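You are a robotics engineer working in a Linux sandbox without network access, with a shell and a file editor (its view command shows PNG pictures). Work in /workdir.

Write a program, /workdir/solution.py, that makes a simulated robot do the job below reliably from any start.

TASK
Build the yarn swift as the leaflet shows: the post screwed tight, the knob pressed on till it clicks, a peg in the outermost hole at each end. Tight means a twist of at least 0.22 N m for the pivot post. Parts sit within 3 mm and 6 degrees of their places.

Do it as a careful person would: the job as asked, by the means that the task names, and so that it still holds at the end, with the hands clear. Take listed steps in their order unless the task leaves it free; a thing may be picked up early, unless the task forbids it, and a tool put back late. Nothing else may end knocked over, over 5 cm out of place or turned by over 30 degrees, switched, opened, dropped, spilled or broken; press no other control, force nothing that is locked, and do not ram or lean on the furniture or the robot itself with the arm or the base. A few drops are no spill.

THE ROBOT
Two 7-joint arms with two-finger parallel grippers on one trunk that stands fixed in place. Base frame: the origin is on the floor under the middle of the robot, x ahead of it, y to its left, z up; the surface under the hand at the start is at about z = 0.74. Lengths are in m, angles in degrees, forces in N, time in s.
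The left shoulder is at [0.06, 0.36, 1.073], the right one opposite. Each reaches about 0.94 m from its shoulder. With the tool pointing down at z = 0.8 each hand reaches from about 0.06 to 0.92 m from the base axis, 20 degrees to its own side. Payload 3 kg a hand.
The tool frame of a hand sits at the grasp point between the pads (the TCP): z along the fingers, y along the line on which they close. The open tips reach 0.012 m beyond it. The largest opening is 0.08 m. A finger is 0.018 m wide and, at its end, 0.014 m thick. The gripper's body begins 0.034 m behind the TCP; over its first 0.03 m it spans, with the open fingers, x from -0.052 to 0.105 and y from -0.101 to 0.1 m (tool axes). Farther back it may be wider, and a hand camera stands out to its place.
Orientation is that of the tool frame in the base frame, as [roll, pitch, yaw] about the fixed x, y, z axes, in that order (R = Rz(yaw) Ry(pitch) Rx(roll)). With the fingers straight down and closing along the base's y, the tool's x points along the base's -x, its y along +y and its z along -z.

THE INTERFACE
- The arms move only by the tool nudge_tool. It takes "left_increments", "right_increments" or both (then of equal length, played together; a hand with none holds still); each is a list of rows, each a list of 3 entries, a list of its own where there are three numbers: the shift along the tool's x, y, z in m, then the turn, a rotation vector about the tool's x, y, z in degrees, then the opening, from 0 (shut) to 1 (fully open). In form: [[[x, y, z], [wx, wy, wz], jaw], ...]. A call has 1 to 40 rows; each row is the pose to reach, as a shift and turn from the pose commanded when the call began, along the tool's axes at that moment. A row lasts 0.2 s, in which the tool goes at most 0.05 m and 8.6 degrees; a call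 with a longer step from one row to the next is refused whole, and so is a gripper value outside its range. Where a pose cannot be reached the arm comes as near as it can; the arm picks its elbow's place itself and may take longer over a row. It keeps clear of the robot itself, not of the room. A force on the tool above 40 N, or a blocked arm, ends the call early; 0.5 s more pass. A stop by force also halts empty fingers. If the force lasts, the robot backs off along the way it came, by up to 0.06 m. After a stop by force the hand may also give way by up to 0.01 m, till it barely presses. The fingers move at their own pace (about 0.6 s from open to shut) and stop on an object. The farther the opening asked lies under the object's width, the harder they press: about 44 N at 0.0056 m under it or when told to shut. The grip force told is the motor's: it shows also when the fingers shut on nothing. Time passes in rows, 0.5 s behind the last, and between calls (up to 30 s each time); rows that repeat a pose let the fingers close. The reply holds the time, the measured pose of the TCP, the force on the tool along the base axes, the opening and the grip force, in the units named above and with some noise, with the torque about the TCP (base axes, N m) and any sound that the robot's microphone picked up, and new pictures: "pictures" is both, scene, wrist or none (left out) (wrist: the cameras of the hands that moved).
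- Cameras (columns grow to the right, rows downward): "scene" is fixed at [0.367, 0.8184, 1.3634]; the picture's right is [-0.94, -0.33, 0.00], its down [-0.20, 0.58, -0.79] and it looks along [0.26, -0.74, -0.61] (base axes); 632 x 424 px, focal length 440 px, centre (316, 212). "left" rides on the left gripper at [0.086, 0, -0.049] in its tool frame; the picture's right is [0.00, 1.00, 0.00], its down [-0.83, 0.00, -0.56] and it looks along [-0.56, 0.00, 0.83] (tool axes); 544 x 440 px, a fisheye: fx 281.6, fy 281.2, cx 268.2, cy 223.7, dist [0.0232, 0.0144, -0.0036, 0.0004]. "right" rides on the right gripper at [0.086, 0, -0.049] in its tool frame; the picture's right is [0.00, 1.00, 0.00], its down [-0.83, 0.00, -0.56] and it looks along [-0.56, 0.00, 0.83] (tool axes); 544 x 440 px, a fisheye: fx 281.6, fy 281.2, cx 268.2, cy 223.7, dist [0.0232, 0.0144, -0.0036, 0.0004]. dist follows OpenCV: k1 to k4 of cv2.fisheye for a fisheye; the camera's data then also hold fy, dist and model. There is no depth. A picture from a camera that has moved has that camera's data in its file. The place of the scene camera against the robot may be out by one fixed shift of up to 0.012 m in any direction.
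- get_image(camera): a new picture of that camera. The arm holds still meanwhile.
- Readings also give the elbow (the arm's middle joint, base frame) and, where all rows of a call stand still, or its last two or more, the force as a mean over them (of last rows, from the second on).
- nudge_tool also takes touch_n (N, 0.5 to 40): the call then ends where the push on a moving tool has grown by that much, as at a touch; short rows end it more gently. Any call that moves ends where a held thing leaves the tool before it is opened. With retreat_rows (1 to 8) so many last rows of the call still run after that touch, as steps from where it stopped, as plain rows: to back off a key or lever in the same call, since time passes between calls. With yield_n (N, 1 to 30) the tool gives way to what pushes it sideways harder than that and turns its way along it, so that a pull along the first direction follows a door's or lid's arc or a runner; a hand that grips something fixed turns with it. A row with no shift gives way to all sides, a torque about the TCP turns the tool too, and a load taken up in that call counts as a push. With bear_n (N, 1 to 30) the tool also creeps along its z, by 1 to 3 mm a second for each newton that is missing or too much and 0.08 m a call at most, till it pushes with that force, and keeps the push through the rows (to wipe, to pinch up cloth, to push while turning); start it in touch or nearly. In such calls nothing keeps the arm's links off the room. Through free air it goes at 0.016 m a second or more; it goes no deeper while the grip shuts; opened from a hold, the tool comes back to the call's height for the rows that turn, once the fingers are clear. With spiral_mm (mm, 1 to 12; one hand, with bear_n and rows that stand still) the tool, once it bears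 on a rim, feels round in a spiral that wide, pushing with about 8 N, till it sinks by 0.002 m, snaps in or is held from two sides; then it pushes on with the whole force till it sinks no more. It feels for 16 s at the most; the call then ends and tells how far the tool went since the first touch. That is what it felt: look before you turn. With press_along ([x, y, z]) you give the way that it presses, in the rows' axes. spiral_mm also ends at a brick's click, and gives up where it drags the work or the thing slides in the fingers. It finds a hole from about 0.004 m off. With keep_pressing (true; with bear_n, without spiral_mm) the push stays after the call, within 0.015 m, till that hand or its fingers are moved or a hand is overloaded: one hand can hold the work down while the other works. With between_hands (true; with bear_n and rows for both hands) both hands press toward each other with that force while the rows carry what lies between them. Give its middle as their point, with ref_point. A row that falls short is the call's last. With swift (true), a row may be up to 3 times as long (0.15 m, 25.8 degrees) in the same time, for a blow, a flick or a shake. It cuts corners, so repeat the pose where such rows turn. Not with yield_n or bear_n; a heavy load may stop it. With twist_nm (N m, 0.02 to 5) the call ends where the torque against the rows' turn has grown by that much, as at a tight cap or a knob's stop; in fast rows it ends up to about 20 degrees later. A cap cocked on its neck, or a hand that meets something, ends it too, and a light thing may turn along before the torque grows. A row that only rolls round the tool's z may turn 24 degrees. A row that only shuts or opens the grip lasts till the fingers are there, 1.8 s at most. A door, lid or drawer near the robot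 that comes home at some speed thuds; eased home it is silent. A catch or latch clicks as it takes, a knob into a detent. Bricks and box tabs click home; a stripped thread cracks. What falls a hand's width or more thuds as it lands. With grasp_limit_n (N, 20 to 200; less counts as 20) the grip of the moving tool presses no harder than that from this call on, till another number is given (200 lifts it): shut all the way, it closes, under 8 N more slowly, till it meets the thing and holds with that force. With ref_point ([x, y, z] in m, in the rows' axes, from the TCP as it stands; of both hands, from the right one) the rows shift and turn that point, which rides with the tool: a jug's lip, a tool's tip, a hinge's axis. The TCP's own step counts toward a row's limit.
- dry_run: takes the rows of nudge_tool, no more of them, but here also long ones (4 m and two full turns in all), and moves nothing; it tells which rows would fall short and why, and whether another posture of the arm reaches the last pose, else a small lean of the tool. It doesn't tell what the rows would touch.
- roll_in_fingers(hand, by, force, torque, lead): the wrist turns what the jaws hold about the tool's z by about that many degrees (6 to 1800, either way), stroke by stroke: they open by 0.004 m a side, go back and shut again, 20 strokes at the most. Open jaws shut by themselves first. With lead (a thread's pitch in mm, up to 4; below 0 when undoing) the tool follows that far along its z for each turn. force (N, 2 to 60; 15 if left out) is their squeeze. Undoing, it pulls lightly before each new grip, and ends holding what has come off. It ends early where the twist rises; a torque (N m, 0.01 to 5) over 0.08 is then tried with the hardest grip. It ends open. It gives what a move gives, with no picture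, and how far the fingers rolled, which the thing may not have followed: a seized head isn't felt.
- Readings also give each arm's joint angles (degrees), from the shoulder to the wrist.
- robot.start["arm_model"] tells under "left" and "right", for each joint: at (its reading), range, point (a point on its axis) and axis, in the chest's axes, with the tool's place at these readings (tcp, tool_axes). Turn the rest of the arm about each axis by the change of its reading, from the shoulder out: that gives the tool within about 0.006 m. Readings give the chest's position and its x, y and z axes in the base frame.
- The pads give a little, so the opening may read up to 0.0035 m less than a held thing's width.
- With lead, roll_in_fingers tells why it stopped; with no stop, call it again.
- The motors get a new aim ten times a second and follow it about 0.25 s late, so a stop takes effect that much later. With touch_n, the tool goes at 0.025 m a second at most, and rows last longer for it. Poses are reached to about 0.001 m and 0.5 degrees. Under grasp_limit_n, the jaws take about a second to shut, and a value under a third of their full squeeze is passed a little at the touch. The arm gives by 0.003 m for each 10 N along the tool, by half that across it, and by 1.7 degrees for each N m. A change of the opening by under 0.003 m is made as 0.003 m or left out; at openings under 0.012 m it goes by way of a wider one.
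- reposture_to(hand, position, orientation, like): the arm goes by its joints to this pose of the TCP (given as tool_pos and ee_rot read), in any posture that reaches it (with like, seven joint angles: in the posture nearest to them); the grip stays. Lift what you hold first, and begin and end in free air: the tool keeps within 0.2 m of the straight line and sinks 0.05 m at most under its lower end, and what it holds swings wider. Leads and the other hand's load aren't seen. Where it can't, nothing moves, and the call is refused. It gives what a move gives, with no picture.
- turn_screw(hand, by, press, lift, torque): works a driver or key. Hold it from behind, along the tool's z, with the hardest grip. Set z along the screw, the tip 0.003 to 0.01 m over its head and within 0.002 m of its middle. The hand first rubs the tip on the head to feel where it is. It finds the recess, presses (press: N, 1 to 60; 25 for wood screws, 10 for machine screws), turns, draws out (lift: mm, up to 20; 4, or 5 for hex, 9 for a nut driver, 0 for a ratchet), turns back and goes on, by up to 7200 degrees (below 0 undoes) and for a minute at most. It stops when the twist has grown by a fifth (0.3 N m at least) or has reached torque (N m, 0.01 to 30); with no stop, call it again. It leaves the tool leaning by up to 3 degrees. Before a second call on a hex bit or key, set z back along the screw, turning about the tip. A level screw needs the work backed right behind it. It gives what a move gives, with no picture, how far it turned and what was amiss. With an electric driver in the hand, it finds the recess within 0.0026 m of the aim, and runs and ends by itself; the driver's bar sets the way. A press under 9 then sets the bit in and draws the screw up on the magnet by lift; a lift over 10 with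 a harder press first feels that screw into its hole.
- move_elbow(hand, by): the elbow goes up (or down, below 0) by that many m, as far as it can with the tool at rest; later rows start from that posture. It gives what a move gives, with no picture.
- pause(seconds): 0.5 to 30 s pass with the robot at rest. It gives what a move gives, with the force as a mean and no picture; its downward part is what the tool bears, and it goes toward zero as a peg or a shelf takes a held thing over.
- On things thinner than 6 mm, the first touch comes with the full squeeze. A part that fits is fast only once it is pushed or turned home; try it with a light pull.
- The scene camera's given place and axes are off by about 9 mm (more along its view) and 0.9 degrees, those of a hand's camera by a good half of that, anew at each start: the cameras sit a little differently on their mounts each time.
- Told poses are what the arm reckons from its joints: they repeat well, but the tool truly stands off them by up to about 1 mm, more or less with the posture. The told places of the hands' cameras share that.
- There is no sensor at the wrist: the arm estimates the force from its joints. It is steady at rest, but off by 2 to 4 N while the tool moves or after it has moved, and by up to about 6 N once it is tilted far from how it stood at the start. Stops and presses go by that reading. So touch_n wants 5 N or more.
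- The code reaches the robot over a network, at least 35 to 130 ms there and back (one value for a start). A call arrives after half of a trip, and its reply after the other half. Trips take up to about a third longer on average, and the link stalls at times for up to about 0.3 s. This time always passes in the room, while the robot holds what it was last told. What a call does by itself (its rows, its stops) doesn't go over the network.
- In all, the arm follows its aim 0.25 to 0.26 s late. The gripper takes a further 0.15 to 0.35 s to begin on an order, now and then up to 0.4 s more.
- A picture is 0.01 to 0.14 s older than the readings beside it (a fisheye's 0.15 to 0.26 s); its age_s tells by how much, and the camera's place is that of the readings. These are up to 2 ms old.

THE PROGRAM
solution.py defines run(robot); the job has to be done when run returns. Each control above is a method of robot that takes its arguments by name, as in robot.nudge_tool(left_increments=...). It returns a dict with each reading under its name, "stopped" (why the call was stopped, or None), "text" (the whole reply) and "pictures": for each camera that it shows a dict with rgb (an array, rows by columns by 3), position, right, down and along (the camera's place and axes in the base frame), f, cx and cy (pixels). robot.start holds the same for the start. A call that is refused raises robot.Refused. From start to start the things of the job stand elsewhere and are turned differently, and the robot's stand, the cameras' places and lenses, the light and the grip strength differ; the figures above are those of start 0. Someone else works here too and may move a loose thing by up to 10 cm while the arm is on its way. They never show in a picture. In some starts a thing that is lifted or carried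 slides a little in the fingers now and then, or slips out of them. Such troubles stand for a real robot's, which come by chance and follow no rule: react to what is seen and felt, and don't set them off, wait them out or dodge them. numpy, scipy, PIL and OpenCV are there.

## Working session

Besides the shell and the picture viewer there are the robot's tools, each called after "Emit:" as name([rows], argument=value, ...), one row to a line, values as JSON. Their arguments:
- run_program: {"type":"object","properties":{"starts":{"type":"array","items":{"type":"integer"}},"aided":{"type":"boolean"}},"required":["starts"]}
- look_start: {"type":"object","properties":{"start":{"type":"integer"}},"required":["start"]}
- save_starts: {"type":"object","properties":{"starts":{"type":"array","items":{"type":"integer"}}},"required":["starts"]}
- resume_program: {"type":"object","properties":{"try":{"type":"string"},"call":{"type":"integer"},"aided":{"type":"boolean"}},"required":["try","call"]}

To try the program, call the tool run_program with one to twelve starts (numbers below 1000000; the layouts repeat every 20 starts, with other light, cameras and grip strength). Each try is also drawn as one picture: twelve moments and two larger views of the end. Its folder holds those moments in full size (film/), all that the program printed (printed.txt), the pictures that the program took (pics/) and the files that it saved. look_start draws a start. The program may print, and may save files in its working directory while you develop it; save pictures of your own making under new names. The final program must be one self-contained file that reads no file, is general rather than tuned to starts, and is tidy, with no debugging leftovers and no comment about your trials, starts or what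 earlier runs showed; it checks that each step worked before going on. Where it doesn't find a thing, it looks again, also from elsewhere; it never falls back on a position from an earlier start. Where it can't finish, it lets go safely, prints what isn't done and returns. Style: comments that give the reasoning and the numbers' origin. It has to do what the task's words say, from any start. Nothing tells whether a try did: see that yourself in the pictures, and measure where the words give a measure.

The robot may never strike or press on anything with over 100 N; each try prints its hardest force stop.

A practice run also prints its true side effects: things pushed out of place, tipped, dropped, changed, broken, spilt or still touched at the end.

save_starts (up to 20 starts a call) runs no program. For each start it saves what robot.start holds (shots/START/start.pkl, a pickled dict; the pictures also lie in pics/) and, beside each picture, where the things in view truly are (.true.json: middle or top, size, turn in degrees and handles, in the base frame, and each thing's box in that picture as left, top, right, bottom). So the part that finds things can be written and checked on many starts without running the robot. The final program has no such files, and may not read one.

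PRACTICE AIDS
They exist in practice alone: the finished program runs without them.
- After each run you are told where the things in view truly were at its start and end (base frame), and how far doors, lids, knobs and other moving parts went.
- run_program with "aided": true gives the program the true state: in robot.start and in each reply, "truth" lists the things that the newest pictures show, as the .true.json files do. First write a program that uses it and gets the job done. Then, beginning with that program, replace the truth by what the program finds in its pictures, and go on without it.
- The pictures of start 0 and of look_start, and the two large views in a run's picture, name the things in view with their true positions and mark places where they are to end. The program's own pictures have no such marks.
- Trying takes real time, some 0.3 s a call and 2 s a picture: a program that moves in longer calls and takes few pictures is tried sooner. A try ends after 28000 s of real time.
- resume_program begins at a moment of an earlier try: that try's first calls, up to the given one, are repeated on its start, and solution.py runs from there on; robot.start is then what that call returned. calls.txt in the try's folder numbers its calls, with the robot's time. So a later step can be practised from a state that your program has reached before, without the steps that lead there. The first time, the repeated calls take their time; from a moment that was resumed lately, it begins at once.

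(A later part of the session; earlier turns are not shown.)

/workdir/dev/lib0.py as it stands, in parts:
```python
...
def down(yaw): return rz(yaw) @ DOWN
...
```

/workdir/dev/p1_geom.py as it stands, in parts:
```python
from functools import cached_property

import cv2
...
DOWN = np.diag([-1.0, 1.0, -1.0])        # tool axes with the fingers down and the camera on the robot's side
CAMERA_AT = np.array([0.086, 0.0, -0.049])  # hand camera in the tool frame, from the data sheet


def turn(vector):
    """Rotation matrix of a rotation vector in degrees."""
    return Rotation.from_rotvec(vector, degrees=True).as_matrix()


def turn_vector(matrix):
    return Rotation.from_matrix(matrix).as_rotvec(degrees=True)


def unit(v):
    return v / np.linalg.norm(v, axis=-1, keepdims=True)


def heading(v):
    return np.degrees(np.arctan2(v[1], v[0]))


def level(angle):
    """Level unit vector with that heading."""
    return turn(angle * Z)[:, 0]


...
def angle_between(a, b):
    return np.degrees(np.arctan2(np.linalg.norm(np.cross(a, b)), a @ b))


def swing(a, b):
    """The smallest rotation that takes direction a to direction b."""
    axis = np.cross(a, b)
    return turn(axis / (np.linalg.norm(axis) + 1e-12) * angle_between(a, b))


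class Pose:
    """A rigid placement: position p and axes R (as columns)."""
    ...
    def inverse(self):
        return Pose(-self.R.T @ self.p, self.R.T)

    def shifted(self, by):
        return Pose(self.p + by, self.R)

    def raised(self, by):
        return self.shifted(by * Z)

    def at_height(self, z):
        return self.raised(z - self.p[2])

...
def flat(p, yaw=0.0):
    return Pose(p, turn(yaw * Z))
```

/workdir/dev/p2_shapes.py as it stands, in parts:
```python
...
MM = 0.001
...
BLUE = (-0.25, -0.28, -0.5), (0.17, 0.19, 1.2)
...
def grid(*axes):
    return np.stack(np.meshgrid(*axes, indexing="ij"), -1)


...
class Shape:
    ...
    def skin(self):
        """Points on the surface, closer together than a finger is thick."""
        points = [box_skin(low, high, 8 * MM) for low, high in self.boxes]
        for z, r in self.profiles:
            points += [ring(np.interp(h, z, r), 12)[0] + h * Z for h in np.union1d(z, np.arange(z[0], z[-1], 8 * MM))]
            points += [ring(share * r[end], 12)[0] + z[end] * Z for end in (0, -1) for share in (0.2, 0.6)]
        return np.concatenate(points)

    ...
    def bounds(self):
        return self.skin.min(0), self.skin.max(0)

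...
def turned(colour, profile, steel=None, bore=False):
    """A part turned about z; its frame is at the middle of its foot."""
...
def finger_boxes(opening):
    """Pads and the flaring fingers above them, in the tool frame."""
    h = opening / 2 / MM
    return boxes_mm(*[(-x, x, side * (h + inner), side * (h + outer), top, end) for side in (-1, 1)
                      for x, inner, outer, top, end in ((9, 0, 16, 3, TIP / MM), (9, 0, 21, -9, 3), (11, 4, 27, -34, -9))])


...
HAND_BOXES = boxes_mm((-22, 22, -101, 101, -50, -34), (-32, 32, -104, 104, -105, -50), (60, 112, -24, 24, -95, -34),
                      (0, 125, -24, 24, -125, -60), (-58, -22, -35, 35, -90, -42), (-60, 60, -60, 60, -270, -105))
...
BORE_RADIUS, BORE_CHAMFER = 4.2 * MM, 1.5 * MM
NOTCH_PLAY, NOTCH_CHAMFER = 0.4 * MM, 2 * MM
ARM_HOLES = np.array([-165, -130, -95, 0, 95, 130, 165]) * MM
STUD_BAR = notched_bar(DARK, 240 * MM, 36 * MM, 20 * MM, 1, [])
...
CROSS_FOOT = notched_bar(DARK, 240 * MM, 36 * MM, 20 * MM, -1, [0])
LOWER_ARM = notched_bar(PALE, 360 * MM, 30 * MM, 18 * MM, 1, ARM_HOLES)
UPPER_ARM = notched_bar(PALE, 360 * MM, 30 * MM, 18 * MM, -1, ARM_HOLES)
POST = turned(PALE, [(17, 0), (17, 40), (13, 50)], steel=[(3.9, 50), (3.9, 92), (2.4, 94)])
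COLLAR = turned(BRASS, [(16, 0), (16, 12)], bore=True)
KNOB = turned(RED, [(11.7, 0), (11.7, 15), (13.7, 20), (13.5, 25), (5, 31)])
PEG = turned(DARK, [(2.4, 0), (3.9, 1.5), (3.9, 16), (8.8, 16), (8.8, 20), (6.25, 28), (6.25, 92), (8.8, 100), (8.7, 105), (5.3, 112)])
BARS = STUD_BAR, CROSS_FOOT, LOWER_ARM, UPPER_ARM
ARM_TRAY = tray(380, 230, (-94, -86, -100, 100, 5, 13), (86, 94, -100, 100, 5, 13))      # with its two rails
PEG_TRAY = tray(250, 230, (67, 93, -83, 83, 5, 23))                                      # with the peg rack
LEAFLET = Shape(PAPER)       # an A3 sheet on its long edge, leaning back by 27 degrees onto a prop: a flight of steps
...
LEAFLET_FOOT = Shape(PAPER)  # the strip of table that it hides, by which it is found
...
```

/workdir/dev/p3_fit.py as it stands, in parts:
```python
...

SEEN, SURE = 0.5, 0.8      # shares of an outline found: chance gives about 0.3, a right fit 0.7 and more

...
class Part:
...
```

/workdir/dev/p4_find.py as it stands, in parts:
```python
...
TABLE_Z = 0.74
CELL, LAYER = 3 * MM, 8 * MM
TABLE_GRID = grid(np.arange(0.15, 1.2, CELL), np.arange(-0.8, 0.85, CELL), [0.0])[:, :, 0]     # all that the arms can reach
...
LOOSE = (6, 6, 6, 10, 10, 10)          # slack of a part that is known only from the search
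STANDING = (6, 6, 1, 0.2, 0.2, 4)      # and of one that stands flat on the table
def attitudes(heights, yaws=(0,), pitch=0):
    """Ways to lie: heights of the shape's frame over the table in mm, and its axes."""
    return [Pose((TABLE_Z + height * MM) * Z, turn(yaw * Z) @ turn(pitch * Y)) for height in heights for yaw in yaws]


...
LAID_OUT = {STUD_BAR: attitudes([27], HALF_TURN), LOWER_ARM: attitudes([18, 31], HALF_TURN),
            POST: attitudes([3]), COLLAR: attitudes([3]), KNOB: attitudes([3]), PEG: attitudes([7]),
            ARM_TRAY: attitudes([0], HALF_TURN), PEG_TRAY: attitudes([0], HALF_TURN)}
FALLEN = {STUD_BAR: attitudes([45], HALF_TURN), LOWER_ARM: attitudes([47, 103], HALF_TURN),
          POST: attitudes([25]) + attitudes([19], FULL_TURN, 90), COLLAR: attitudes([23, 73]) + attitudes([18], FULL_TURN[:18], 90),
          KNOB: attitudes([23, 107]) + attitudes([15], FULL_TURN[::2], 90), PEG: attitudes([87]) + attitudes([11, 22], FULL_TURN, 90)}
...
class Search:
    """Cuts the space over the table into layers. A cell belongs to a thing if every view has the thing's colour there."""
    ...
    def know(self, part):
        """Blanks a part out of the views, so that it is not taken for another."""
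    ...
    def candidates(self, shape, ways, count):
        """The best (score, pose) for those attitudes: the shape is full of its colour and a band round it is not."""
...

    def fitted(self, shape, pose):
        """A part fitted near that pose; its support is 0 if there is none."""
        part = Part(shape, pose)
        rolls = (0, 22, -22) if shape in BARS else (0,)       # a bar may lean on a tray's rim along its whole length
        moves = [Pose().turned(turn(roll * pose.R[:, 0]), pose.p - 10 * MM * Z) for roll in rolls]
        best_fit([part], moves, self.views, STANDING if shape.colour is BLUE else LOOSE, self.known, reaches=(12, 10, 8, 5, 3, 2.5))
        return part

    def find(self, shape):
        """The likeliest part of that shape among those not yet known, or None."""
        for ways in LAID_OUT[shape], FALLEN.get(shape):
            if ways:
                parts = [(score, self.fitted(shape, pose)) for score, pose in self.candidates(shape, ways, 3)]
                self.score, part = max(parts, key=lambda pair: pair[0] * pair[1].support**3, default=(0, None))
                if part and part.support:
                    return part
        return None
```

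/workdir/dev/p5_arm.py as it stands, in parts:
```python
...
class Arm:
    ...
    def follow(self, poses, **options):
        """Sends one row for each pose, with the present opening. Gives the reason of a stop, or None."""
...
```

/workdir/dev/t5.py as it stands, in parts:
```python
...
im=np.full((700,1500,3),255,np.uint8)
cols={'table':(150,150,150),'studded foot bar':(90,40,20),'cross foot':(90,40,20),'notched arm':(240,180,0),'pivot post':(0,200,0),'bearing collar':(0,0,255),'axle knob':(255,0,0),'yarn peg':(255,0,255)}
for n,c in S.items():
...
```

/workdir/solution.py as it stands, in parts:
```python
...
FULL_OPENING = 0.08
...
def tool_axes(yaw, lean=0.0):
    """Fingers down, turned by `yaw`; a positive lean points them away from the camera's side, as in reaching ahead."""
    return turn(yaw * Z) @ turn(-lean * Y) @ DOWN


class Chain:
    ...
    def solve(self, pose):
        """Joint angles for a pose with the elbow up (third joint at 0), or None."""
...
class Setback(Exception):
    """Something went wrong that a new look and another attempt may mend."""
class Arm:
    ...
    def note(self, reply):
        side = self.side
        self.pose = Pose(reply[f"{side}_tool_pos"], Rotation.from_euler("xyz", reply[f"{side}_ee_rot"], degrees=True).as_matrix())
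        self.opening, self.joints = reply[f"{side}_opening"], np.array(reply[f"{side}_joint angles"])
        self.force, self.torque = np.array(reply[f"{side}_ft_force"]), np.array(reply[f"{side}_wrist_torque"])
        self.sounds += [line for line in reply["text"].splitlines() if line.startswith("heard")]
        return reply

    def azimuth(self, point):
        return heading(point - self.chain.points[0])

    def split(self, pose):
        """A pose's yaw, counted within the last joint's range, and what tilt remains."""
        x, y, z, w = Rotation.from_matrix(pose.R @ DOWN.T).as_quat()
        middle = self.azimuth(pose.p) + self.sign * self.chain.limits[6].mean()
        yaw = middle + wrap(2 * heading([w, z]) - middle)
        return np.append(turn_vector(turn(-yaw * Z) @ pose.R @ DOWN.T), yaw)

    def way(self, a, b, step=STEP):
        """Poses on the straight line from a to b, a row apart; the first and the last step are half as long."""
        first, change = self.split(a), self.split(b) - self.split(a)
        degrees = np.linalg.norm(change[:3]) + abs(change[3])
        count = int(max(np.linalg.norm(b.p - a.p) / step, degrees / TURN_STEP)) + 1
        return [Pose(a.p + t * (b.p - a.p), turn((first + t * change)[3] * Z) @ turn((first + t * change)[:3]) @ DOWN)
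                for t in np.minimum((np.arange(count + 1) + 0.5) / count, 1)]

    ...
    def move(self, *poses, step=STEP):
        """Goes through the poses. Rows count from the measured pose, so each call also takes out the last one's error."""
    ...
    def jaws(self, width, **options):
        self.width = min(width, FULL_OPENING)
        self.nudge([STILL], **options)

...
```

```bash
cd /workdir && python - <<'EOF'
s=open('dev/p4_find.py').read()
i=s.index("    def fitted(self, shape, pose):")
s=s[:i]+'''    def find(self, shape):
        """The pose of the likeliest part of that shape among those not yet known, or None."""
        if not self.views[0].camera.calibrated:        # edges cannot be matched yet
            return next((pose for _, pose in self.candidates(shape, LAID_OUT[shape], 1)), None)
        for ways in LAID_OUT[shape], FALLEN.get(shape, []):
            best = 0.15, None       # score times support: look-alikes stay under 0.13, real parts mostly pass 0.3
            for score, pose in self.candidates(shape, ways, 3) if ways else []:
                part = Part(shape, pose)
                if score > best[0] and settle(part, self.views, self.known) and score * part.support > best[0]:
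                    best = score * part.support, part.pose
            if best[1]:
                return best[1]
        return None

    def tell_apart(self, a, b):
        """Two bars of one size differ only at the notch: gives each the place where that fits better."""
        straight, crossed = ([Part(a.shape, first.pose), Part(b.shape, second.pose)] for first, second in ((a, b), (b, a)))
        for part in straight + crossed:
            settle(part, self.views, [other for other in self.known if other not in (a, b)])
        a.pose, b.pose = (part.pose for part in max(straight, crossed, key=lambda pair: pair[0].detail + pair[1].detail))


def roll_of(pose):
    return np.degrees(np.arctan2(pose.R[2, 1], pose.R[2, 2]))


def settle(part, views, others):
    """Fits a loose thing whose pose is known only roughly. Tells whether it was seen."""
    moves, pose = [Pose()], part.pose
    if part.shape in BARS:      # a bar may lean on a tray's rim along its whole length
        moves = [Pose().turned(turn((roll - roll_of(pose)) * pose.R[:, 0]), pose(-10 * MM * Z)) for roll in (0, 22, -22)]
    return best_fit([part], moves, views, STANDING if part.shape.colour is BLUE else LOOSE, others, reaches=(12, 10, 8, 5, 3, 2.5))
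'''
open('dev/p4_find.py','w').write(s)
s=open('dev/p3_fit.py').read()
s=s.replace("SEEN, SURE = 0.5, 0.8 ","SEEN, SURE = 0.5, 0.9 ")
open('dev/p3_fit.py','w').write(s)
s=open('dev/p1_geom.py').read()
s=s.replace("from functools import cached_property\n","from collections import namedtuple\nfrom functools import cached_property, partial\nfrom itertools import product\n")
s=s.replace('''CAMERA_AT = np.array([0.086, 0.0, -0.049])  # hand camera in the tool frame, from the data sheet
''','')
open('dev/p1_geom.py','w').write(s)
EOF
cat > dev/p6_bench.py <<'EOF'


# ----------------------------------------------------------------------------- room and grips

Grip = namedtuple("Grip", "cost pose width thickness firm")      # pose: of the tool, in the part's frame
FINGER_ROOM = 6 * MM       # on each side of a part as the open fingers come down


def gap(boxes, pose, cloud):
    """How far boxes in that pose are from the nearest point of the cloud; negative if they cut into it."""
    local = pose.inverse()(cloud[np.abs(cloud - pose.p).max(1) < 0.3])
    return min(np.maximum(low - local, local - high).max(1).min(initial=1.0) for low, high in boxes)


def hand_gap(pose, opening, cloud):
    """The same for the hand, and with the table."""
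    boxes = finger_boxes(opening) + HAND_BOXES
    lowest = min(pose((low + high) / 2)[2] - np.abs(pose.R[2]) @ (high - low) / 2 for low, high in boxes)
    return min(gap(boxes, pose, cloud), lowest - TABLE_Z)


def backed_off(tool, by):
    """The tool moved away from a grip, as nearly upward as the jaws allow."""
    closing = tool.R[:, 1]
    return tool.shifted(by * unit(Z - closing[2] * closing))


def straightened(part):
    """The part's pose without a tilt that is only noise, or a peg's play in its hole."""
    bar = part.shape in BARS
    if angle_between(part.pose.R[:, 2], Z) > (2 if bar else 7):
        return part.pose
    return part.pose.turned(swing(part.pose.R[:, 2], Z), part.pose((0 if bar else 0.73) * part.shape.height * Z))


def bar_grips(part):
    """Across the bar, beside the notch: 33 mm off the middle leaves 6 mm between a finger and the bar that crosses it."""
    shape, roll = part.shape, roll_of(part.pose)
    for skew in np.arange(0, abs(roll) + 1, 7) * np.sign(roll):        # the hand is too wide to follow every roll
        across = shape.width * np.cos(np.radians(skew)) + shape.height * abs(np.sin(np.radians(skew)))
        for yaw, offset, lean, depth in product((0, 180), (33, -33, 52, -52, 72, -72, 100, -100), (0, 8, -12, -25), (5, 3, 0, -3, -6, -8.5)):
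            firm = depth > -5 and abs(skew) < 10 and abs(offset) < 80
            cost = (abs(offset) - 33) / 15 + (offset < 0) + abs(lean) / 10 + (5 - depth) / 3 + abs(skew) / 4 + 8 * (not firm)
            pose = Pose(offset * MM * level(yaw) - depth * MM * Z, tool_axes(yaw, lean)).turned(turn(-skew * X), -shape.height / 2 * Z)
            yield Grip(cost, pose, across + 2 * FINGER_ROOM, shape.width, firm)


# Grips on turned parts: height of the TCP over the foot and thickness there (mm), and the leans that suit. The heights
# keep the fingertips off whatever the part stands on, and its top (or the axle through it) off the palm.
TURNED_GRIPS = {POST: [(70, 8, (0,)), (28, 34, (-45, -55))],
                COLLAR: [(15, 32, (0,)), (17, 32, (-20, 10, -45, 45))],
                KNOB: [(22, 27, (0, -20, 15, -35, -45, -55))],
                PEG: [(82, 12.5, (0, 15, -15, 25, -25, 35, -35)), (70, 12.5, (45, -45, 55, -55))]}


def turned_grips(part):
    """From any side if the part stands; if it lies, with the jaws level."""
    up = part.pose.R[2]
    yaws = range(0, 360, 15) if up[2] > 0.99 else (heading(up), heading(up) + 180)
    for (height, thickness, leans), yaw in product(TURNED_GRIPS[part.shape], yaws):
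        across = thickness * MM if height == 70 and part.shape is POST else part.shape.width
        for lean, short in product(leans, (0,) if up[2] > 0.99 else (0, 4, 8)):      # a thin lying part is taken with the tips
            pose = Pose(height * MM * Z + short * MM * up, tool_axes(yaw, lean))
            yield Grip(abs(lean) / 10 + short / 3, pose, across + 2 * FINGER_ROOM, thickness * MM, True)


def variants(shape, pose):
    """The poses in which a part looks the same."""
    return [pose @ flat((0, 0, 0), yaw) for yaw in ((0, 180) if shape in BARS else range(0, 360, 15))]


def strain(arm, tool, opening, cloud):
    """What speaks against a hand pose: little room, joints near their limits, a long way round. Infinite if it can't be."""
    ease = arm.chain.ease(tool) if tool.R[2, 2] < -0.5 else -90
    if ease < 3:
        return np.inf
    room = min(hand_gap(backed_off(tool, by), opening, cloud) for by in (0, 0.02, 0.045))
    if room < 0.8 * MM:
        return np.inf
    return max(0, 18 - ease) / 4 + max(0, 4 - room / MM) * 0.6 + abs(arm.split(tool)[3] - arm.split(arm.aim)[3]) / 150


# ----------------------------------------------------------------------------- moving about the table

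OVERVIEW_Z = 1.06          # the fingertips clear the leaflet, the tallest thing, by 4 cm
CAMERA_AT, CAMERA_ALONG, CAMERA_ELEVATION = np.array([0.086, 0, -0.049]), np.array([-0.56, 0, 0.83]), 56      # data sheet
HOVER = 0.06               # from here the camera has the place of the grip in the middle of its picture


class Bench:
    """Both arms and the things on the table: looking, picking up and setting down, whatever the part."""

    def __init__(self, robot, things):
        self.robot, self.things = robot, things
        self.arms = Arm(robot, "left"), Arm(robot, "right")
        self.table = None

    def present(self, *without):
        return [thing for thing in self.things if thing.pose and thing not in without]

    def cloud(self, *without):
        return np.concatenate([np.zeros((0, 3))] + [thing.pose(thing.shape.skin) for thing in self.present(*without)])

    def nearest_arm(self, point):
        return min(self.arms, key=lambda arm: np.linalg.norm(point - arm.chain.points[0]))

    def park(self, arm):
        rest = Pose([0.42, arm.sign * 0.46, OVERVIEW_Z], DOWN)
        if np.linalg.norm(arm.aim.p - rest.p) > 0.02:
            self.hop(arm, rest)
        if abs(arm.joints[2]) > 25:        # the elbow has drifted aside, which shortens the reach
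            arm.note(self.robot.reposture_to(hand=arm.side, position=rest.p.tolist(), orientation=[180, 0, 180],
                                             like=arm.chain.solve(rest).tolist()))
            arm.aim = arm.pose

    def hop(self, arm, goal):
        """Up, across and down, no higher than the hand and its load need."""
        cloud = self.cloud(arm.held)

        def clear(pose):
            return (hand_gap(pose, max(arm.width, arm.opening), cloud) > 12 * MM
                    and (not arm.held or gap([arm.held.shape.bounds], pose @ arm.grip, cloud) > 12 * MM))

        z = max(arm.aim.p[2], goal.p[2])
        while z < OVERVIEW_Z + 0.04 and not all(map(clear, arm.way(arm.aim.at_height(z), goal.at_height(z), 0.025))):
            z += 0.015
        arm.move(arm.aim.at_height(z), goal.at_height(z), goal)

    def travel(self, arm, goal):
        for other in self.arms:
            if other is not arm:
                self.park(other)
        self.hop(arm, goal)

    def look(self, arm, target, bearings, elevation=60, distance=0.22):
        """Views of a point from those bearings (counted from the arm's own direction), or as near to them as there is room."""
        views, cloud = [], self.cloud()
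        arm.width = FULL_OPENING
        for bearing in bearings:
            for farther, share in product((0, 0.04, 0.08, 0.14), (1, 0.6, 0.2)):
                axes = tool_axes(arm.azimuth(target) + bearing * share, CAMERA_ELEVATION - elevation)
                pose = Pose(target - axes @ (CAMERA_AT + (distance + farther) * CAMERA_ALONG), axes)
                if arm.chain.ease(pose) > 6 and hand_gap(pose, FULL_OPENING, cloud) > 15 * MM:
                    self.travel(arm, pose)
                    views.append(arm.view())
                    break
        return views

    def choose_grip(self, part, goal):
        """The (cost, arm, grip) that serves best both to take the part and, if it is firm, to put it at the goal."""
        pose, everything, others = straightened(part), self.cloud(), self.cloud(part)
        grips = (bar_grips if part.shape in BARS else turned_grips)(Part(part.shape, pose))
        best, at_goal = (np.inf, None, None), {}
        for grip, arm in product(sorted(grips, key=lambda grip: grip.cost), self.arms):
            cost = grip.cost + (arm is not self.nearest_arm(pose.p))
            if cost < best[0]:
                cost += strain(arm, pose @ grip.pose, grip.width, everything)
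            if cost < best[0] and grip.firm:
                key = arm.side, *grip.pose.inverse().p.round(4), *grip.pose.R[2].round(3)       # alike from all sides
                if key not in at_goal:
                    at_goal[key] = min(strain(arm, end @ grip.pose, grip.width, others) for end in variants(part.shape, goal))
                cost += at_goal[key]
            if cost < best[0]:
                best = cost, arm, grip
        return best

    def pick(self, part, goal):
        """Takes the part firmly, in a way that suits the goal, and gives the arm that holds it."""
        for _ in range(4):
            if part.shape in BARS or straightened(part) is part.pose:       # one view does not show how it leans
                views = self.look(self.nearest_arm(part.pose.p), part.pose.p, (-60, 60))
                if not settle(part, views, self.present()):
                    raise Setback(f"the {part.name} is not where it was")
            _, arm, grip = self.choose_grip(part, goal)
            if not grip:
                raise Setback(f"no hand can get at the {part.name}")
            arm.width = grip.width
            planned = straightened(part) @ grip.pose
            self.travel(arm, backed_off(planned, HOVER))
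            if not best_fit([part], [Pose()], [arm.view()], (3, 3, 0.7, 1, 1, 2), self.present(), reaches=(16, 10, 6, 4, 3)):
                raise Setback(f"the {part.name} is not where it was")
            tool = straightened(part) @ grip.pose
            if np.linalg.norm(tool.p - planned.p) > 5 * MM:
                continue
            self.take(arm, part, tool, grip)
            if grip.firm and arm.opening < grip.thickness + 1.5 * MM:       # wider means that it is held by its corners
                return arm
            self.set_aside(arm)
        raise Setback(f"got no firm hold of the {part.name}")

    def reach_down(self, arm, tool):
        """Brings the open fingers round a part. If a tip lands on something just short of the aim, that depth will do."""
        arm.move(backed_off(tool, 0.045))
        arm.follow(arm.way(arm.aim, tool, 5 * MM) + [tool], touch_n=12)
        short = arm.pose.p[2] - tool.p[2]
        if short > 5 * MM:
            raise Setback("a finger met something on the way down")
        if short > 1.3 * MM:
            arm.follow([arm.pose.raised(0.7 * MM)])

    def take(self, arm, part, tool, grip):
        self.reach_down(arm, tool)
        arm.jaws(0)
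        if not max(2 * MM, grip.thickness - 6 * MM) < arm.opening < grip.width - 3 * MM:
            arm.jaws(grip.width)
            raise Setback(f"the fingers missed the {part.name}")
        held = arm.pose.inverse() @ straightened(part)
        arm.held, arm.grip = part, held.shifted(-held(grip.pose.p)[1] * Y)       # the jaws centre it
        arm.move(backed_off(arm.aim, 0.025), step=6 * MM)

    def check_grip(self, arm, view):
        """Sees how the part sits in the fingers now: between the pads it can slide, and swivel about their axis."""
        part, tool = arm.held, arm.pose
        slides = [(0, 0, 0), (0, 7, 0), (7, 0, 0), (-7, 0, 0), (0, 0, 12), (0, 0, -12), (0, 14, 0), (0, 5, 25), (0, 5, -25)]
        moves = [tool @ Pose((x * MM, 0, z * MM), turn(swivel * Y)) @ tool.inverse() for x, z, swivel in slides]
        if not best_fit([part], moves, [view], (3, 0.7, 3, 1, 5, 1), self.present(), reaches=(20, 12, 7, 4, 3), frame=tool):
            raise Setback(f"the {part.name} does not show in the fingers")
        arm.grip = tool.inverse() @ part.pose

    def hand_for(self, arm, goal):
        """The best pose of the hand that has its part at the goal."""
        cloud, opening = self.cloud(arm.held), arm.opening + 2 * FINGER_ROOM
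        tools = [end @ arm.grip.inverse() for end in variants(arm.held.shape, goal)]
        strains = [strain(arm, tool.raised(2 * MM), opening, cloud) for tool in tools]
        return tools[np.argmin(strains)] if min(strains) < np.inf else None

    def sink(self, arm, tool, step=4 * MM, give=2.5 * MM):
        """Lowers the hand in steps, till it is there, is held up by `give` or something is heard. Tells how far it is short."""
        arm.sounds = ""
        while arm.aim.p[2] > tool.p[2] + 1e-6 and arm.lag < give and not arm.sounds:
            z = max(arm.aim.p[2] - step, tool.p[2])
            stopped = arm.follow([tool.at_height((arm.aim.p[2] + z) / 2), tool.at_height(z)])
            if stopped:
                raise Setback(f"the {arm.side} hand was stopped ({stopped})")
        return arm.pose.p[2] - tool.p[2]

    def let_go(self, arm):
        """Takes the load off, opens and draws back."""
        width = (arm.held.shape.width if arm.held else arm.opening) + 2 * FINGER_ROOM
        if arm.lag > MM:
            arm.follow([arm.aim.raised(arm.lag)])
        arm.held = None
        arm.jaws(width)
        arm.move(backed_off(arm.aim, HOVER), step=15 * MM)

    def free_spots(self, part, room):
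        """Poses on the bare table with that much room round them, the nearest first."""
        shape, cloud = part.shape, self.cloud(part)
        rest = TABLE_Z - shape.bounds[0][2] + (RUBBER_FEET if shape in (STUD_BAR, CROSS_FOOT) else 0)
        steps = np.arange(-0.24, 0.25, 0.015)
        changes = grid(steps, steps, (0, 15, -15, 35, -35, 60, -60, 90) if shape in BARS else (0,)).reshape(-1, 3)
        for x, y, yaw in changes[np.argsort(np.linalg.norm(changes * (1, 1, 2 * MM), axis=1))]:
            spot = flat(part.pose.p + (x, y, 0), heading(part.pose.R[:, 0]) + yaw).at_height(rest)
            if self.on_table(spot(shape.skin[::7]), 0.03) and gap([shape.bounds], spot, cloud) > room:
                yield spot

    def on_table(self, points, margin):
        cells = np.clip(((points - TABLE_GRID[0, 0]) / CELL)[:, :2].astype(int), 0, np.array(self.table.shape) - 1)
        return self.table[cells[:, 0], cells[:, 1]].min() > margin

    def set_down(self, arm, spots):
        """Puts the held part down at the first of the spots that the hand can serve."""
        tool = next(filter(None, (self.hand_for(arm, spot) for spot in spots)), None)
        if not tool:
            raise Setback(f"there is no room to put the {arm.held.name} down")
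        self.travel(arm, tool.raised(0.016))
        self.sink(arm, tool.raised(-2 * MM), give=1.5 * MM)
        self.let_go(arm)

    def set_aside(self, arm):
        part = arm.held
        self.set_down(arm, self.free_spots(part, 0.028 if part.shape in BARS else 0.08))
EOF
cat > dev/p7_job.py <<'EOF'


# ----------------------------------------------------------------------------- the swift

FOOT_TOP = TABLE_Z + RUBBER_FEET + STUD_BAR.height
THREAD = 5 * MM            # the post stands this high on the stud before it is turned: four turns of an M8 thread
THREAD_PITCH = 1.25
TIGHT = 0.3                # N m: the 0.22 asked for, and a margin for the reading's noise
SPINNING = LOWER_ARM, UPPER_ARM, PEG
# Where each part sits, counted from the top of the foot, and how far above that it first meets the stud, axle or hole.
SEATS = {STUD_BAR: flat((0, 0, 0)), CROSS_FOOT: flat((0, 0, 0), 90), POST: flat(THREAD * Z), COLLAR: flat(50 * MM * Z),
         LOWER_ARM: flat(80 * MM * Z), UPPER_ARM: flat(80 * MM * Z, 90), KNOB: flat(81.5 * MM * Z)}
PEG_SEATS = [flat(ARM_HOLES[-1] * level(yaw) + 64 * MM * Z) for yaw in (0, 90, 180, 270)]
ENTRY = {CROSS_FOOT: 24 * MM, POST: 14 * MM - THREAD, COLLAR: 44 * MM, LOWER_ARM: 32 * MM, UPPER_ARM: 23 * MM,
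         KNOB: 12.5 * MM, PEG: 16 * MM}


class Builder(Bench):
    def __init__(self, robot):
        self.stud_bar, self.cross_foot = Part(STUD_BAR, name="studded bar"), Part(CROSS_FOOT, name="cross foot")
        self.lower_arm, self.upper_arm = Part(LOWER_ARM, name="lower arm"), Part(UPPER_ARM, name="upper arm")
        self.post, self.collar, self.knob = Part(POST, name="post"), Part(COLLAR, name="collar"), Part(KNOB, name="knob")
        self.pegs = [Part(PEG, name="peg") for _ in PEG_SEATS]
        self.leaflet = Part(LEAFLET)
        super().__init__(robot, [self.stud_bar, self.cross_foot, self.upper_arm, self.lower_arm, self.knob, self.post,
                                 self.collar, *self.pegs, Part(PEG_TRAY), Part(ARM_TRAY), self.leaflet])
        self.built = {}        # the parts that are in place, with their seats
        self.centre, self.foot_yaw, self.arm_yaw = None, 0.0, 0.0

    # ---- knowing where things are

    def place(self, shape, seat):
        return flat(self.centre, self.arm_yaw if shape in SPINNING else self.foot_yaw) @ seat

    def arrange(self, centre):
        """Stands the model of what is built upright at that point."""
        self.centre = np.array([centre[0], centre[1], FOOT_TOP])
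        if self.lower_arm not in self.built:
            self.arm_yaw = self.foot_yaw
        for part, seat in self.built.items():
            part.pose = self.place(part.shape, seat)

    def track_foot(self, views, moves=(Pose(),)):
        foot = [part for part in self.built if part.shape not in SPINNING]
        if not best_fit(foot, moves, views, STANDING, self.present(), frame=Pose(self.centre)):
            raise Setback("the foot is not where it was")
        self.foot_yaw = heading(self.stud_bar.pose.R[:, 0])
        self.arrange(self.stud_bar.pose.p)

    def track_arms(self, views, yaws=(0,)):
        top = [part for part in self.built if part.shape not in (STUD_BAR, CROSS_FOOT)]
        moves = [Pose().turned(turn(yaw * Z), self.centre) for yaw in yaws]
        if not best_fit(top, moves, views, (2, 2, 0.7, 0.2, 0.2, 4), self.present(), frame=Pose(self.lower_arm.pose.p)):
            raise Setback("the arms are not where they were")
        self.arm_yaw = heading(self.lower_arm.pose.R[:, 0])
        self.arrange(self.lower_arm.pose.p)

    def track(self, views):
        """Brings up to date what the next part goes on: the foot stands loose, and the arms spin."""
        if self.lower_arm in self.built:
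            self.track_arms(views, (0, 4, -4))
        else:
            self.track_foot(views)

    def overview(self, attempt):
        """Views of the whole table; each new attempt takes them from other directions."""
        views = []
        for arm in self.arms:
            arm.width = FULL_OPENING
            for x, y in (0.45, 0.22), (0.72, 0.06), (0.72, 0.42), (0.46, 0.56):
                self.travel(arm, Pose([x, arm.sign * y, OVERVIEW_Z], tool_axes((0, 25, -25)[attempt % 3], -12)))
                views.append(arm.view())
        return views

    def identify(self, views):
        """Finds everything afresh."""
        search = Search(views)
        self.table = cv2.distanceTransform(search.table, cv2.DIST_L2, 5) * CELL
        self.leaflet.pose = next((pose for _, pose in search.candidates(LEAFLET_FOOT, attitudes([0], range(-60, 61, 3)), 1)), None)
        loose = {thing: thing.pose for thing in self.things if thing not in self.built and thing is not self.leaflet}
        for thing in loose:
            thing.pose = None
        if self.built:
            shifts = [flat(pose.p, heading(pose.R[:, 0])).at_height(FOOT_TOP) @ self.stud_bar.pose.inverse()
                      for _, pose in search.candidates(STUD_BAR, LAID_OUT[STUD_BAR], 3)]
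            self.track_foot(views, [Pose()] + shifts)
            if self.lower_arm in self.built:
                self.track_arms(views, sorted(range(-180, 180, 6), key=abs))
            for part in self.built:
                search.know(part)
        for thing, last_pose in loose.items():
            thing.pose = search.find(thing.shape)
            if not thing.pose and last_pose:          # it may be stuck half way on, in no pose that the search knows
                thing.pose = last_pose
                if not settle(thing, views, search.known) or thing.support < 0.75:
                    thing.pose = None
            if thing.pose:
                search.know(thing)
        for twins in (self.stud_bar, self.cross_foot), (self.lower_arm, self.upper_arm):
            if views[0].camera.calibrated and all(part in loose and part.pose for part in twins):
                search.tell_apart(*twins)

    def survey(self, attempt):
        views = self.overview(attempt)
        self.identify(views)
        if not views[0].camera.calibrated:
            self.calibrate(views)

    def calibrate(self, views):
        """A camera may sit a centimetre off its stated place. Views of the same parts from several sides show how."""
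        parts = [part for part in self.present(self.leaflet) if part.shape.colour is not BLUE]
        if len(parts) < 4:
            raise Setback("the parts were not found")
        for arm in self.arms:
            for y in 0, 0.35:
                target = min((part.pose.p for part in parts), key=lambda p: np.hypot(p[0] - 0.5, p[1] - arm.sign * y))
                views += self.look(arm, target, [60 * arm.sign], 65) + self.look(arm, target, [0], 52, 0.16)
                views += self.look(arm, target, [-70 * arm.sign])
        for reaches in (14, 14, 10, 6, 4, 3), (5, 4, 3, 2.5):
            for arm in self.arms:
                parts = [part for part in self.present(self.leaflet) if part.shape.colour is not BLUE]
                fit(parts, [view for view in views if view.camera is arm.camera], LOOSE, reaches=reaches, camera=arm.camera)
                arm.camera.calibrated = True
            self.identify(views)

    def need(self, *parts):
        for part in parts:
            if not part.pose:
                raise Setback(f"the {part.name} was not found")

    # ---- the steps

    def suits(self, site):
        """Whether the swift can be built there: in easy reach of both hands, and with room for feet, arms and fingers."""
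        reach = [np.linalg.norm((site.p - arm.chain.points[0])[:2]) for arm in self.arms]
        feet = variants(STUD_BAR, site)[:1] + [site @ SEATS[CROSS_FOOT]]
        cloud = self.cloud(self.stud_bar, self.cross_foot, self.post)
        return (max(reach) < 0.72        # a leaning hand reaches 0.885 m, and the farthest peg is 0.165 m beyond the post
                and all(self.on_table(foot(STUD_BAR.skin[::7]), 0.01) and gap(CROSS_FOOT.boxes, foot, cloud) > 0.012
                        and gap(LOWER_ARM.boxes, foot @ SEATS[LOWER_ARM], cloud) > 0.025 for foot in feet))

    def make_foot(self):
        self.built = {}
        self.need(self.stud_bar, self.cross_foot)
        bar = self.stud_bar
        crossed = np.linalg.norm(bar.pose.p - self.cross_foot.pose.p) < 0.03
        if not crossed and not self.suits(flat(bar.pose.p, heading(bar.pose.R[:, 0]))):
            site = next((spot for spot in self.free_spots(bar, 0.028)
                         if all(self.suits(spot.shifted(4 * MM * d)) for d in (X, -X, Y, -Y))), None)
            if site:
                self.set_down(self.pick(bar, site), [site])
        self.built = {bar: SEATS[STUD_BAR]}
        self.foot_yaw = heading(bar.pose.R[:, 0])
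        self.arrange(bar.pose.p)
        try:
            self.add(self.cross_foot)
        except Setback:
            self.built = {}        # till they are joined, the two bars have to be told apart again
            raise

    def sits(self, part, seat, views):
        """Whether the views show the part in its seat, well within the 3 mm and 6 degrees allowed."""
        self.track(views)
        goal = self.place(part.shape, seat)
        seen = Part(part.shape, goal)
        fit([seen], views, (2, 2, 2, 3, 3, 3), self.present(part))
        off = goal.inverse() @ seen.pose
        return seen.support > 0.6 and np.linalg.norm(off.p) < 2.5 * MM and angle_between(off.R[:, 2], Z) < 4.5

    def add(self, part, seat=None):
        """Puts a part in its seat, unless it is there already, and checks that it sits."""
        seat = seat or SEATS[part.shape]
        self.need(part)
        goal = self.place(part.shape, seat)
        arm = self.nearest_arm(goal.p)
        there = np.linalg.norm(part.pose.p - goal.p) < 6 * MM and self.sits(part, seat, self.look(arm, goal.p, (-45, 45), 45))
        if not there:
            arm = self.pick(part, goal)
            self.insert(arm, seat)
            self.let_go(arm)
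            if not (self.sits(part, seat, [arm.view()]) or self.sits(part, seat, self.look(arm, goal.p, (-45, 45), 45))):
                raise Setback(f"the {part.name} does not sit")
        self.built[part] = seat
        self.arrange(self.centre)

    def line_up(self, arm, seat, above, aside=0.0):
        """Holds the part over its seat and looks at both, so that the camera's errors cancel. Gives the hand's final pose."""
        def hand():
            tool = self.hand_for(arm, self.place(arm.held.shape, seat))
            if not tool:
                raise Setback(f"the {arm.held.name} cannot be put on as it is held")
            return tool

        tool = hand()
        self.travel(arm, tool.raised(ENTRY[arm.held.shape] + above).shifted(aside * tool.R[:, 1]))
        view = arm.view()
        self.check_grip(arm, view)
        self.track([view])
        return hand()

    def insert(self, arm, seat):
        part, entry = arm.held, ENTRY[arm.held.shape]
        for feel in 0 * X, X, -X, Y, -Y:        # the chamfers catch 2.5 mm; if the part does not go on, try that much aside
            tool = self.line_up(arm, seat, 0.025, 0.04 if part.shape in BARS else 0)      # a bar hides what is under it
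            tool = tool.shifted(2 * MM * feel)
            arm.move(tool.at_height(max(arm.aim.p[2], tool.p[2] + entry + 0.02)), tool.raised(entry + 3 * MM), step=0.012)
            if part.shape is KNOB:
                home = self.press(arm, tool)
            elif part.shape is PEG:      # a push on an arm's end levers the knob off, so the peg falls its last 3 mm
                home = self.sink(arm, tool.raised(3 * MM), give=1.5 * MM) < 2 * MM
            else:
                home = self.sink(arm, tool.raised(-MM)) < 3.5 * MM
            if home:
                return
            arm.move(tool.raised(entry + 0.02), step=6 * MM)
        raise Setback(f"the {part.name} would not go on")

    def press(self, arm, tool):
        """Presses the knob till it clicks; 10 mm of give are 33 N, more than the stiffest push fit takes."""
        self.sink(arm, tool.raised(-0.014), step=2 * MM, give=9 * MM)
        return "snap" in arm.sounds or "click" in arm.sounds

    def post_hand(self, height, lean, sweep):
        """The arm and grip (in the post's frame) with the least strain all through a clockwise turn by `sweep`."""
        cloud, foot = self.cloud(self.post), flat(self.post.pose.p)
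        yaws = range(-180, 180, 15)
        options = []
        for arm in self.arms:
            strains = [strain(arm, foot @ Pose(height * Z, tool_axes(yaw, lean)), POST.width + 2 * FINGER_ROOM, cloud) for yaw in yaws]
            options += [(max(strains[i - k] for k in range(sweep // 15 + 1)), arm, yaw) for i, yaw in enumerate(yaws)]
        cost, arm, yaw = min(options, key=lambda option: option[0])
        if cost == np.inf:
            raise Setback("no hand can get at the post")
        return arm, Pose(height * Z, tool_axes(yaw, lean))

    def reach_post(self, arm, grip, width):
        arm.width = width + 2 * FINGER_ROOM
        self.travel(arm, grip.shifted(self.post.pose.p + HOVER * Z))
        self.track([arm.view()])
        self.reach_down(arm, grip.shifted(self.post.pose.p))

    def post_rise(self, arm):
        """How high the post stands over the foot, seen from low down."""
        views = self.look(arm, self.centre + 0.03 * Z, (-40, 40), 35, 0.2)
        self.track_foot(views)
        fit([self.stud_bar, self.cross_foot], views, (1, 1, 2, 0.3, 0.3, 1), self.present(), frame=Pose(self.centre))
        if fit([self.post], views, (1, 1, 4, 1, 1, 1), self.present()) < SEEN:
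            raise Setback("the post does not show on the foot")
        rise = self.post.pose.p[2] - self.stud_bar.pose.p[2]
        self.built[self.post] = flat(np.clip(rise, 0, THREAD) * Z)
        self.arrange(self.centre)
        return rise

    def run_post_down(self):
        """Spins the post down by its axle, with so light a squeeze that the loose foot is not spun with it."""
        for squeeze in 15, 20, 30:
            arm, grip = self.post_hand(70 * MM, 0, 90)
            self.reach_post(arm, grip, 8 * MM)
            arm.note(self.robot.roll_in_fingers(hand=arm.side, by=1800, force=squeeze, lead=THREAD_PITCH))
            arm.aim = arm.pose
            self.let_go(arm)
            if self.post_rise(arm) < 0.8 * MM:
                return
        raise Setback("the post does not go down")

    def tighten_post(self):
        """The thin axle slips in the fingers at 0.2 N m, so a leaning hand takes the wood. Its push keeps the foot still."""
        stops = 0
        for _ in range(8):
            arm, grip = self.post_hand(32 * MM, -45, 60)
            self.reach_post(arm, grip, POST.width)
            arm.jaws(0)
            if abs(arm.opening - POST.width) > 4 * MM:
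                raise Setback("the fingers missed the post")
            arm.follow([arm.aim.raised(-k * MM) for k in (1, 2, 3, 4)])        # about 10 N
            stopped = arm.follow([arm.aim.turned(turn(-1.5 * k * Z), arm.aim.p) for k in range(1, 41)], twist_nm=TIGHT)
            self.let_go(arm)
            stops += "torque" in (stopped or "")
            if stops == 2:         # once more than needed, as one stop could be the reading's noise
                if self.post_rise(arm) > 1.5 * MM:
                    raise Setback("the post is tight but not down")
                self.built[self.post] = flat((0, 0, 0))
                return self.arrange(self.centre)
        raise Setback("the post does not get tight")

    def add_peg(self):
        """The farthest free hole first, so that the hand need not reach over pegs."""
        loose = [peg for peg in self.pegs if peg not in self.built and peg.pose]
        if not loose:
            raise Setback("no loose peg was found")
        free = [seat for seat in PEG_SEATS if seat not in self.built.values()]
        for peg, seat in product(loose, free):
            if np.linalg.norm(peg.pose.p - self.place(PEG, seat).p) < 0.025:       # left there by the last attempt
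                return self.add(peg, seat)
        shoulder = self.nearest_arm(loose[0].pose.p).chain.points[0]
        seat = max(free, key=lambda seat: np.linalg.norm(self.place(PEG, seat).p - shoulder))
        return self.add(min(loose, key=lambda peg: self.choose_grip(peg, self.place(PEG, seat))[0]), seat)

    # ---- the job

    def free_hands(self):
        """After a setback: puts down what is still held and backs off."""
        for arm in self.arms:
            if arm.held:
                arm.jaws(0)
                if arm.opening > 2 * MM:
                    arm.move(arm.aim.raised(0.05), step=0.01)
                    self.set_aside(arm)
                arm.held = None
            if arm.pose.p[2] < OVERVIEW_Z - HOVER:
                self.let_go(arm)

    def build(self):
        """Does the leaflet's steps in order. Gives those that are not done."""
        steps = [("crossing the foot bars", self.make_foot), ("standing the post on the stud", partial(self.add, self.post)),
                 ("screwing the post down", self.run_post_down), ("tightening the post", self.tighten_post)]
        steps += [(f"putting on the {part.name}", partial(self.add, part)) for part in (self.collar, self.lower_arm, self.upper_arm, self.knob)]
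        steps += [(f"putting in peg {k + 1}", self.add_peg) for k in range(len(self.pegs))]
        attempt = 0
        while steps and attempt < 6:
            try:
                if attempt or self.table is None:
                    self.free_hands()
                    self.survey(attempt)
                steps[0][1]()
                steps, attempt = steps[1:], 0
            except (Setback, self.robot.Refused) as trouble:
                print(f"{steps[0][0]}: {trouble}")
                attempt += 1
        return [name for name, _ in steps]


def run(robot):
    builder = Builder(robot)
    undone = builder.build()
    try:
        if undone:
            builder.free_hands()
        for arm in builder.arms:
            builder.park(arm)
    except (Setback, robot.Refused) as trouble:
        print(f"clearing the hands: {trouble}")
    print("Not done: " + "; ".join(undone) if undone else "The swift is built.")
EOF
sed -i 's/^NOTCH_PLAY, NOTCH_CHAMFER = 0.4 \* MM, 2 \* MM/NOTCH_PLAY, NOTCH_CHAMFER, RUBBER_FEET = 0.4 * MM, 2 * MM, 3 * MM/' dev/p2_shapes.py
cat > dev/trace.py <<'EOF'


# ---- dev tracing (not part of the final program)
import pickle, time, traceback, inspect as _insp
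np.set_printoptions(precision=1, suppress=True, linewidth=200)
_tf = open('trace.txt', 'w'); _S = dict(t=0, calls=0, views=[], fits=[], truth=None)
_NAMES = {id(v): k for k, v in list(globals().items()) if isinstance(v, Shape)}
def _tr(*a): print(f"[{_S['calls']} t{_S['t']:.0f} c{time.process_time():.0f}]", *a, file=_tf, flush=True)
def _ps(p): return f"{p.p*1000} y{heading(p.R[:,0]):.1f} up{np.degrees(p.R[:2,2])}" if p else 'None'
_print = print
def print(*a, **k):
    _print(*a, **k) if k else (_print(f"[{_S['calls']}]", *a), _tr('PRINT', *a))
class _Robot:
    def __init__(s, r): s.r = r; s.start = r.start; s.Refused = r.Refused
    def __getattr__(s, n):
        def call(**k):
            rep = getattr(s.r, n)(**k); _S['calls'] += 1; _S['t'] = rep.get('t') or _S['t']
            if n == 'get_image': _S['truth'] = rep.get('truth'); _S['pic'] = rep['pictures'][k['camera']]
            else:
                extra = [l for l in rep['text'].split('\n') if not l.startswith(('left_', 'right_', 'chest', 't:', 'left joints', 'right joints'))]
                if extra or rep['stopped']: _tr(n, extra, rep['stopped'])
            return rep
        return call
_view = Arm.view
def view(self):
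    v = _view(self); v.id = len(_S['views']); p = dict(_S['pic']); p['rgb'] = cv2.imencode('.jpg', p['rgb'], [1, 97, cv2.IMWRITE_JPEG_SAMPLING_FACTOR, cv2.IMWRITE_JPEG_SAMPLING_FACTOR_444])[1]
    _S['views'].append(dict(cam=self.side, pic=p, truth=_S['truth'], tool=(self.pose.p, self.pose.R), opening=self.opening, call=_S['calls']))
    return v
Arm.view = view
_best_fit, _fit = best_fit, fit
def _log(parts, views, res):
    who = [f.function for f in _insp.stack()[2:5]]
    if 'find' in who or 'tell_apart' in who or who[0] == 'best_fit': return
    _S['fits'].append(dict(who=who, views=[v.id for v in views], parts=[(_NAMES[id(p.shape)], p.pose.p, p.pose.R) for p in parts]))
    _tr(f"fit#{len(_S['fits'])-1}", '<'.join(who[:2]), [v.id for v in views][-3:], res if isinstance(res, bool) else round(res, 2), _NAMES[id(parts[0].shape)], _ps(parts[0].pose), ' '.join(f'{p.support:.2f}' for p in parts))
def best_fit(parts, moves, views, *a, **k):
    r = _best_fit(parts, moves, views, *a, **k); _log(parts, views, r); return r
def fit(parts, views, *a, **k):
    r = _fit(parts, views, *a, **k); _log(parts, views, r); return r
def _after(cls, name, say):
    f = getattr(cls, name)
    def g(self, *a, **k):
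        r = f(self, *a, **k); _tr(name, say(self, r, *a)); return r
    setattr(cls, name, g)
_after(Bench, 'choose_grip', lambda s, r, part, *a: f"{part.name} cost {r[0]:.1f} " + (f"{r[1].side} {_ps(r[2].pose)} firm {r[2].firm}" if r[1] else ''))
_after(Bench, 'take', lambda s, r, arm, part, tool, *a: f"{part.name} at {_ps(tool)} opening {arm.opening*1000:.1f} grip {_ps(arm.grip)} j {arm.joints}")
_after(Bench, 'reach_down', lambda s, r, arm, tool: f"err {(arm.pose.p-tool.p)*1000}")
_after(Bench, 'check_grip', lambda s, r, arm, *a: f"opening {arm.opening*1000:.1f} grip {_ps(arm.grip)}")
_after(Bench, 'sink', lambda s, r, arm, tool: f"short {r*1000:.1f} lag {arm.lag*1000:.1f} err {(arm.pose.p-tool.p)[:2]*1000} {_ps(arm.pose)} j {arm.joints} {arm.sounds}")
_after(Builder, 'post_rise', lambda s, r, *a: f"{r*1000:.2f}")
_after(Builder, 'sits', lambda s, r, part, seat, *a: f"{part.name} {r} goal {_ps(s.place(part.shape, seat))}")
_after(Builder, 'identify', lambda s, r, *a: ''.join(f"\n     {_NAMES[id(t.shape)]} {_ps(t.pose)}" for t in s.things))
_after(Builder, 'calibrate', lambda s, r, *a: [(a.camera.mount.p*1000, turn_vector(a.camera.mount.R)) for a in s.arms])
_init = Builder.__init__
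def _new(self, robot): _init(self, robot); _S['b'] = self
Builder.__init__ = _new
_run = run
def run(robot):
    try: _run(_Robot(robot))
    except Exception: _tr(traceback.format_exc()); raise
    finally:
        b = _S['b']
        pickle.dump(dict(views=_S['views'], fits=_S['fits'], cams={a.side: (a.camera.mount.p, a.camera.mount.R, a.camera.tint) for a in b.arms}), open('log.pkl', 'wb'))
EOF
cat > dev/mk.sh <<'EOF'
#!/bin/sh
# mk.sh [final]
cd /workdir && cat dev/p[0-9]_*.py > solution.py
[ "$1" = final ] || cat dev/trace.py >> solution.py
python -c "import runpy;runpy.run_path('solution.py')" && rm -f trace.txt && wc -l solution.py
EOF
chmod +x dev/mk.sh; dev/mk.sh
```

```text
1431 solution.py
```

Emit:
run_program(starts=[25], aided=true)

```text
start 25: the program ran to its end; ended at 779 s after 351 calls; force stops 0; side effects: none; picture: runs/016_start25/film.png
truly, at the start (base frame, m): studded foot bar middle [0.568, -0.068, 0.758], turned -110.0 degrees; cross foot middle [0.527, 0.163, 0.751], turned -20.0 degrees; bearing collar middle [0.429, -0.306, 0.751], turned -105.0 degrees; notched arm middle [0.709, 0.375, 0.762], turned -17.0 degrees; notched arm middle [0.689, 0.31, 0.762], turned -17.0 degrees; yarn peg middle [0.576, -0.338, 0.803], turned -105.0 degrees; yarn peg middle [0.564, -0.382, 0.803], turned -105.0 degrees; yarn peg middle [0.552, -0.425, 0.803], turned -105.0 degrees; yarn peg middle [0.541, -0.469, 0.803], turned -105.0 degrees; pivot post middle [0.46, -0.439, 0.792], turned -105.0 degrees; axle knob middle [0.413, -0.364, 0.76], turned -105.0 degrees; blue peg tray middle [0.481, -0.383, 0.751], turned -105.0 degrees; yarn swift leaflet middle [0.903, -0.118, 0.873], turned -105.0 degrees
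truly, at the end (base frame, m): studded foot bar middle [0.565, -0.069, 0.758], turned 137.0 degrees; cross foot middle [0.565, -0.069, 0.752], turned -132.0 degrees; notched arm middle [0.565, -0.068, 0.834], turned 48.0 degrees; notched arm middle [0.565, -0.068, 0.834], turned -42.0 degrees; yarn peg middle [0.686, -0.178, 0.883], turned -105.0 degrees; yarn peg middle [0.675, 0.052, 0.883], turned -98.0 degrees; yarn peg middle [0.444, 0.042, 0.883], turned -94.0 degrees; yarn peg middle [0.455, -0.189, 0.883], turned -107.0 degrees; pivot post middle [0.565, -0.069, 0.81], turned 134.0 degrees; axle knob middle [0.565, -0.069, 0.86], turned -113.0 degrees; blue peg tray middle [0.481, -0.383, 0.751], turned -105.0 degrees; blue arm tray middle [0.687, 0.306, 0.746], turned -107.0 degrees
[351] The swift is built.
```

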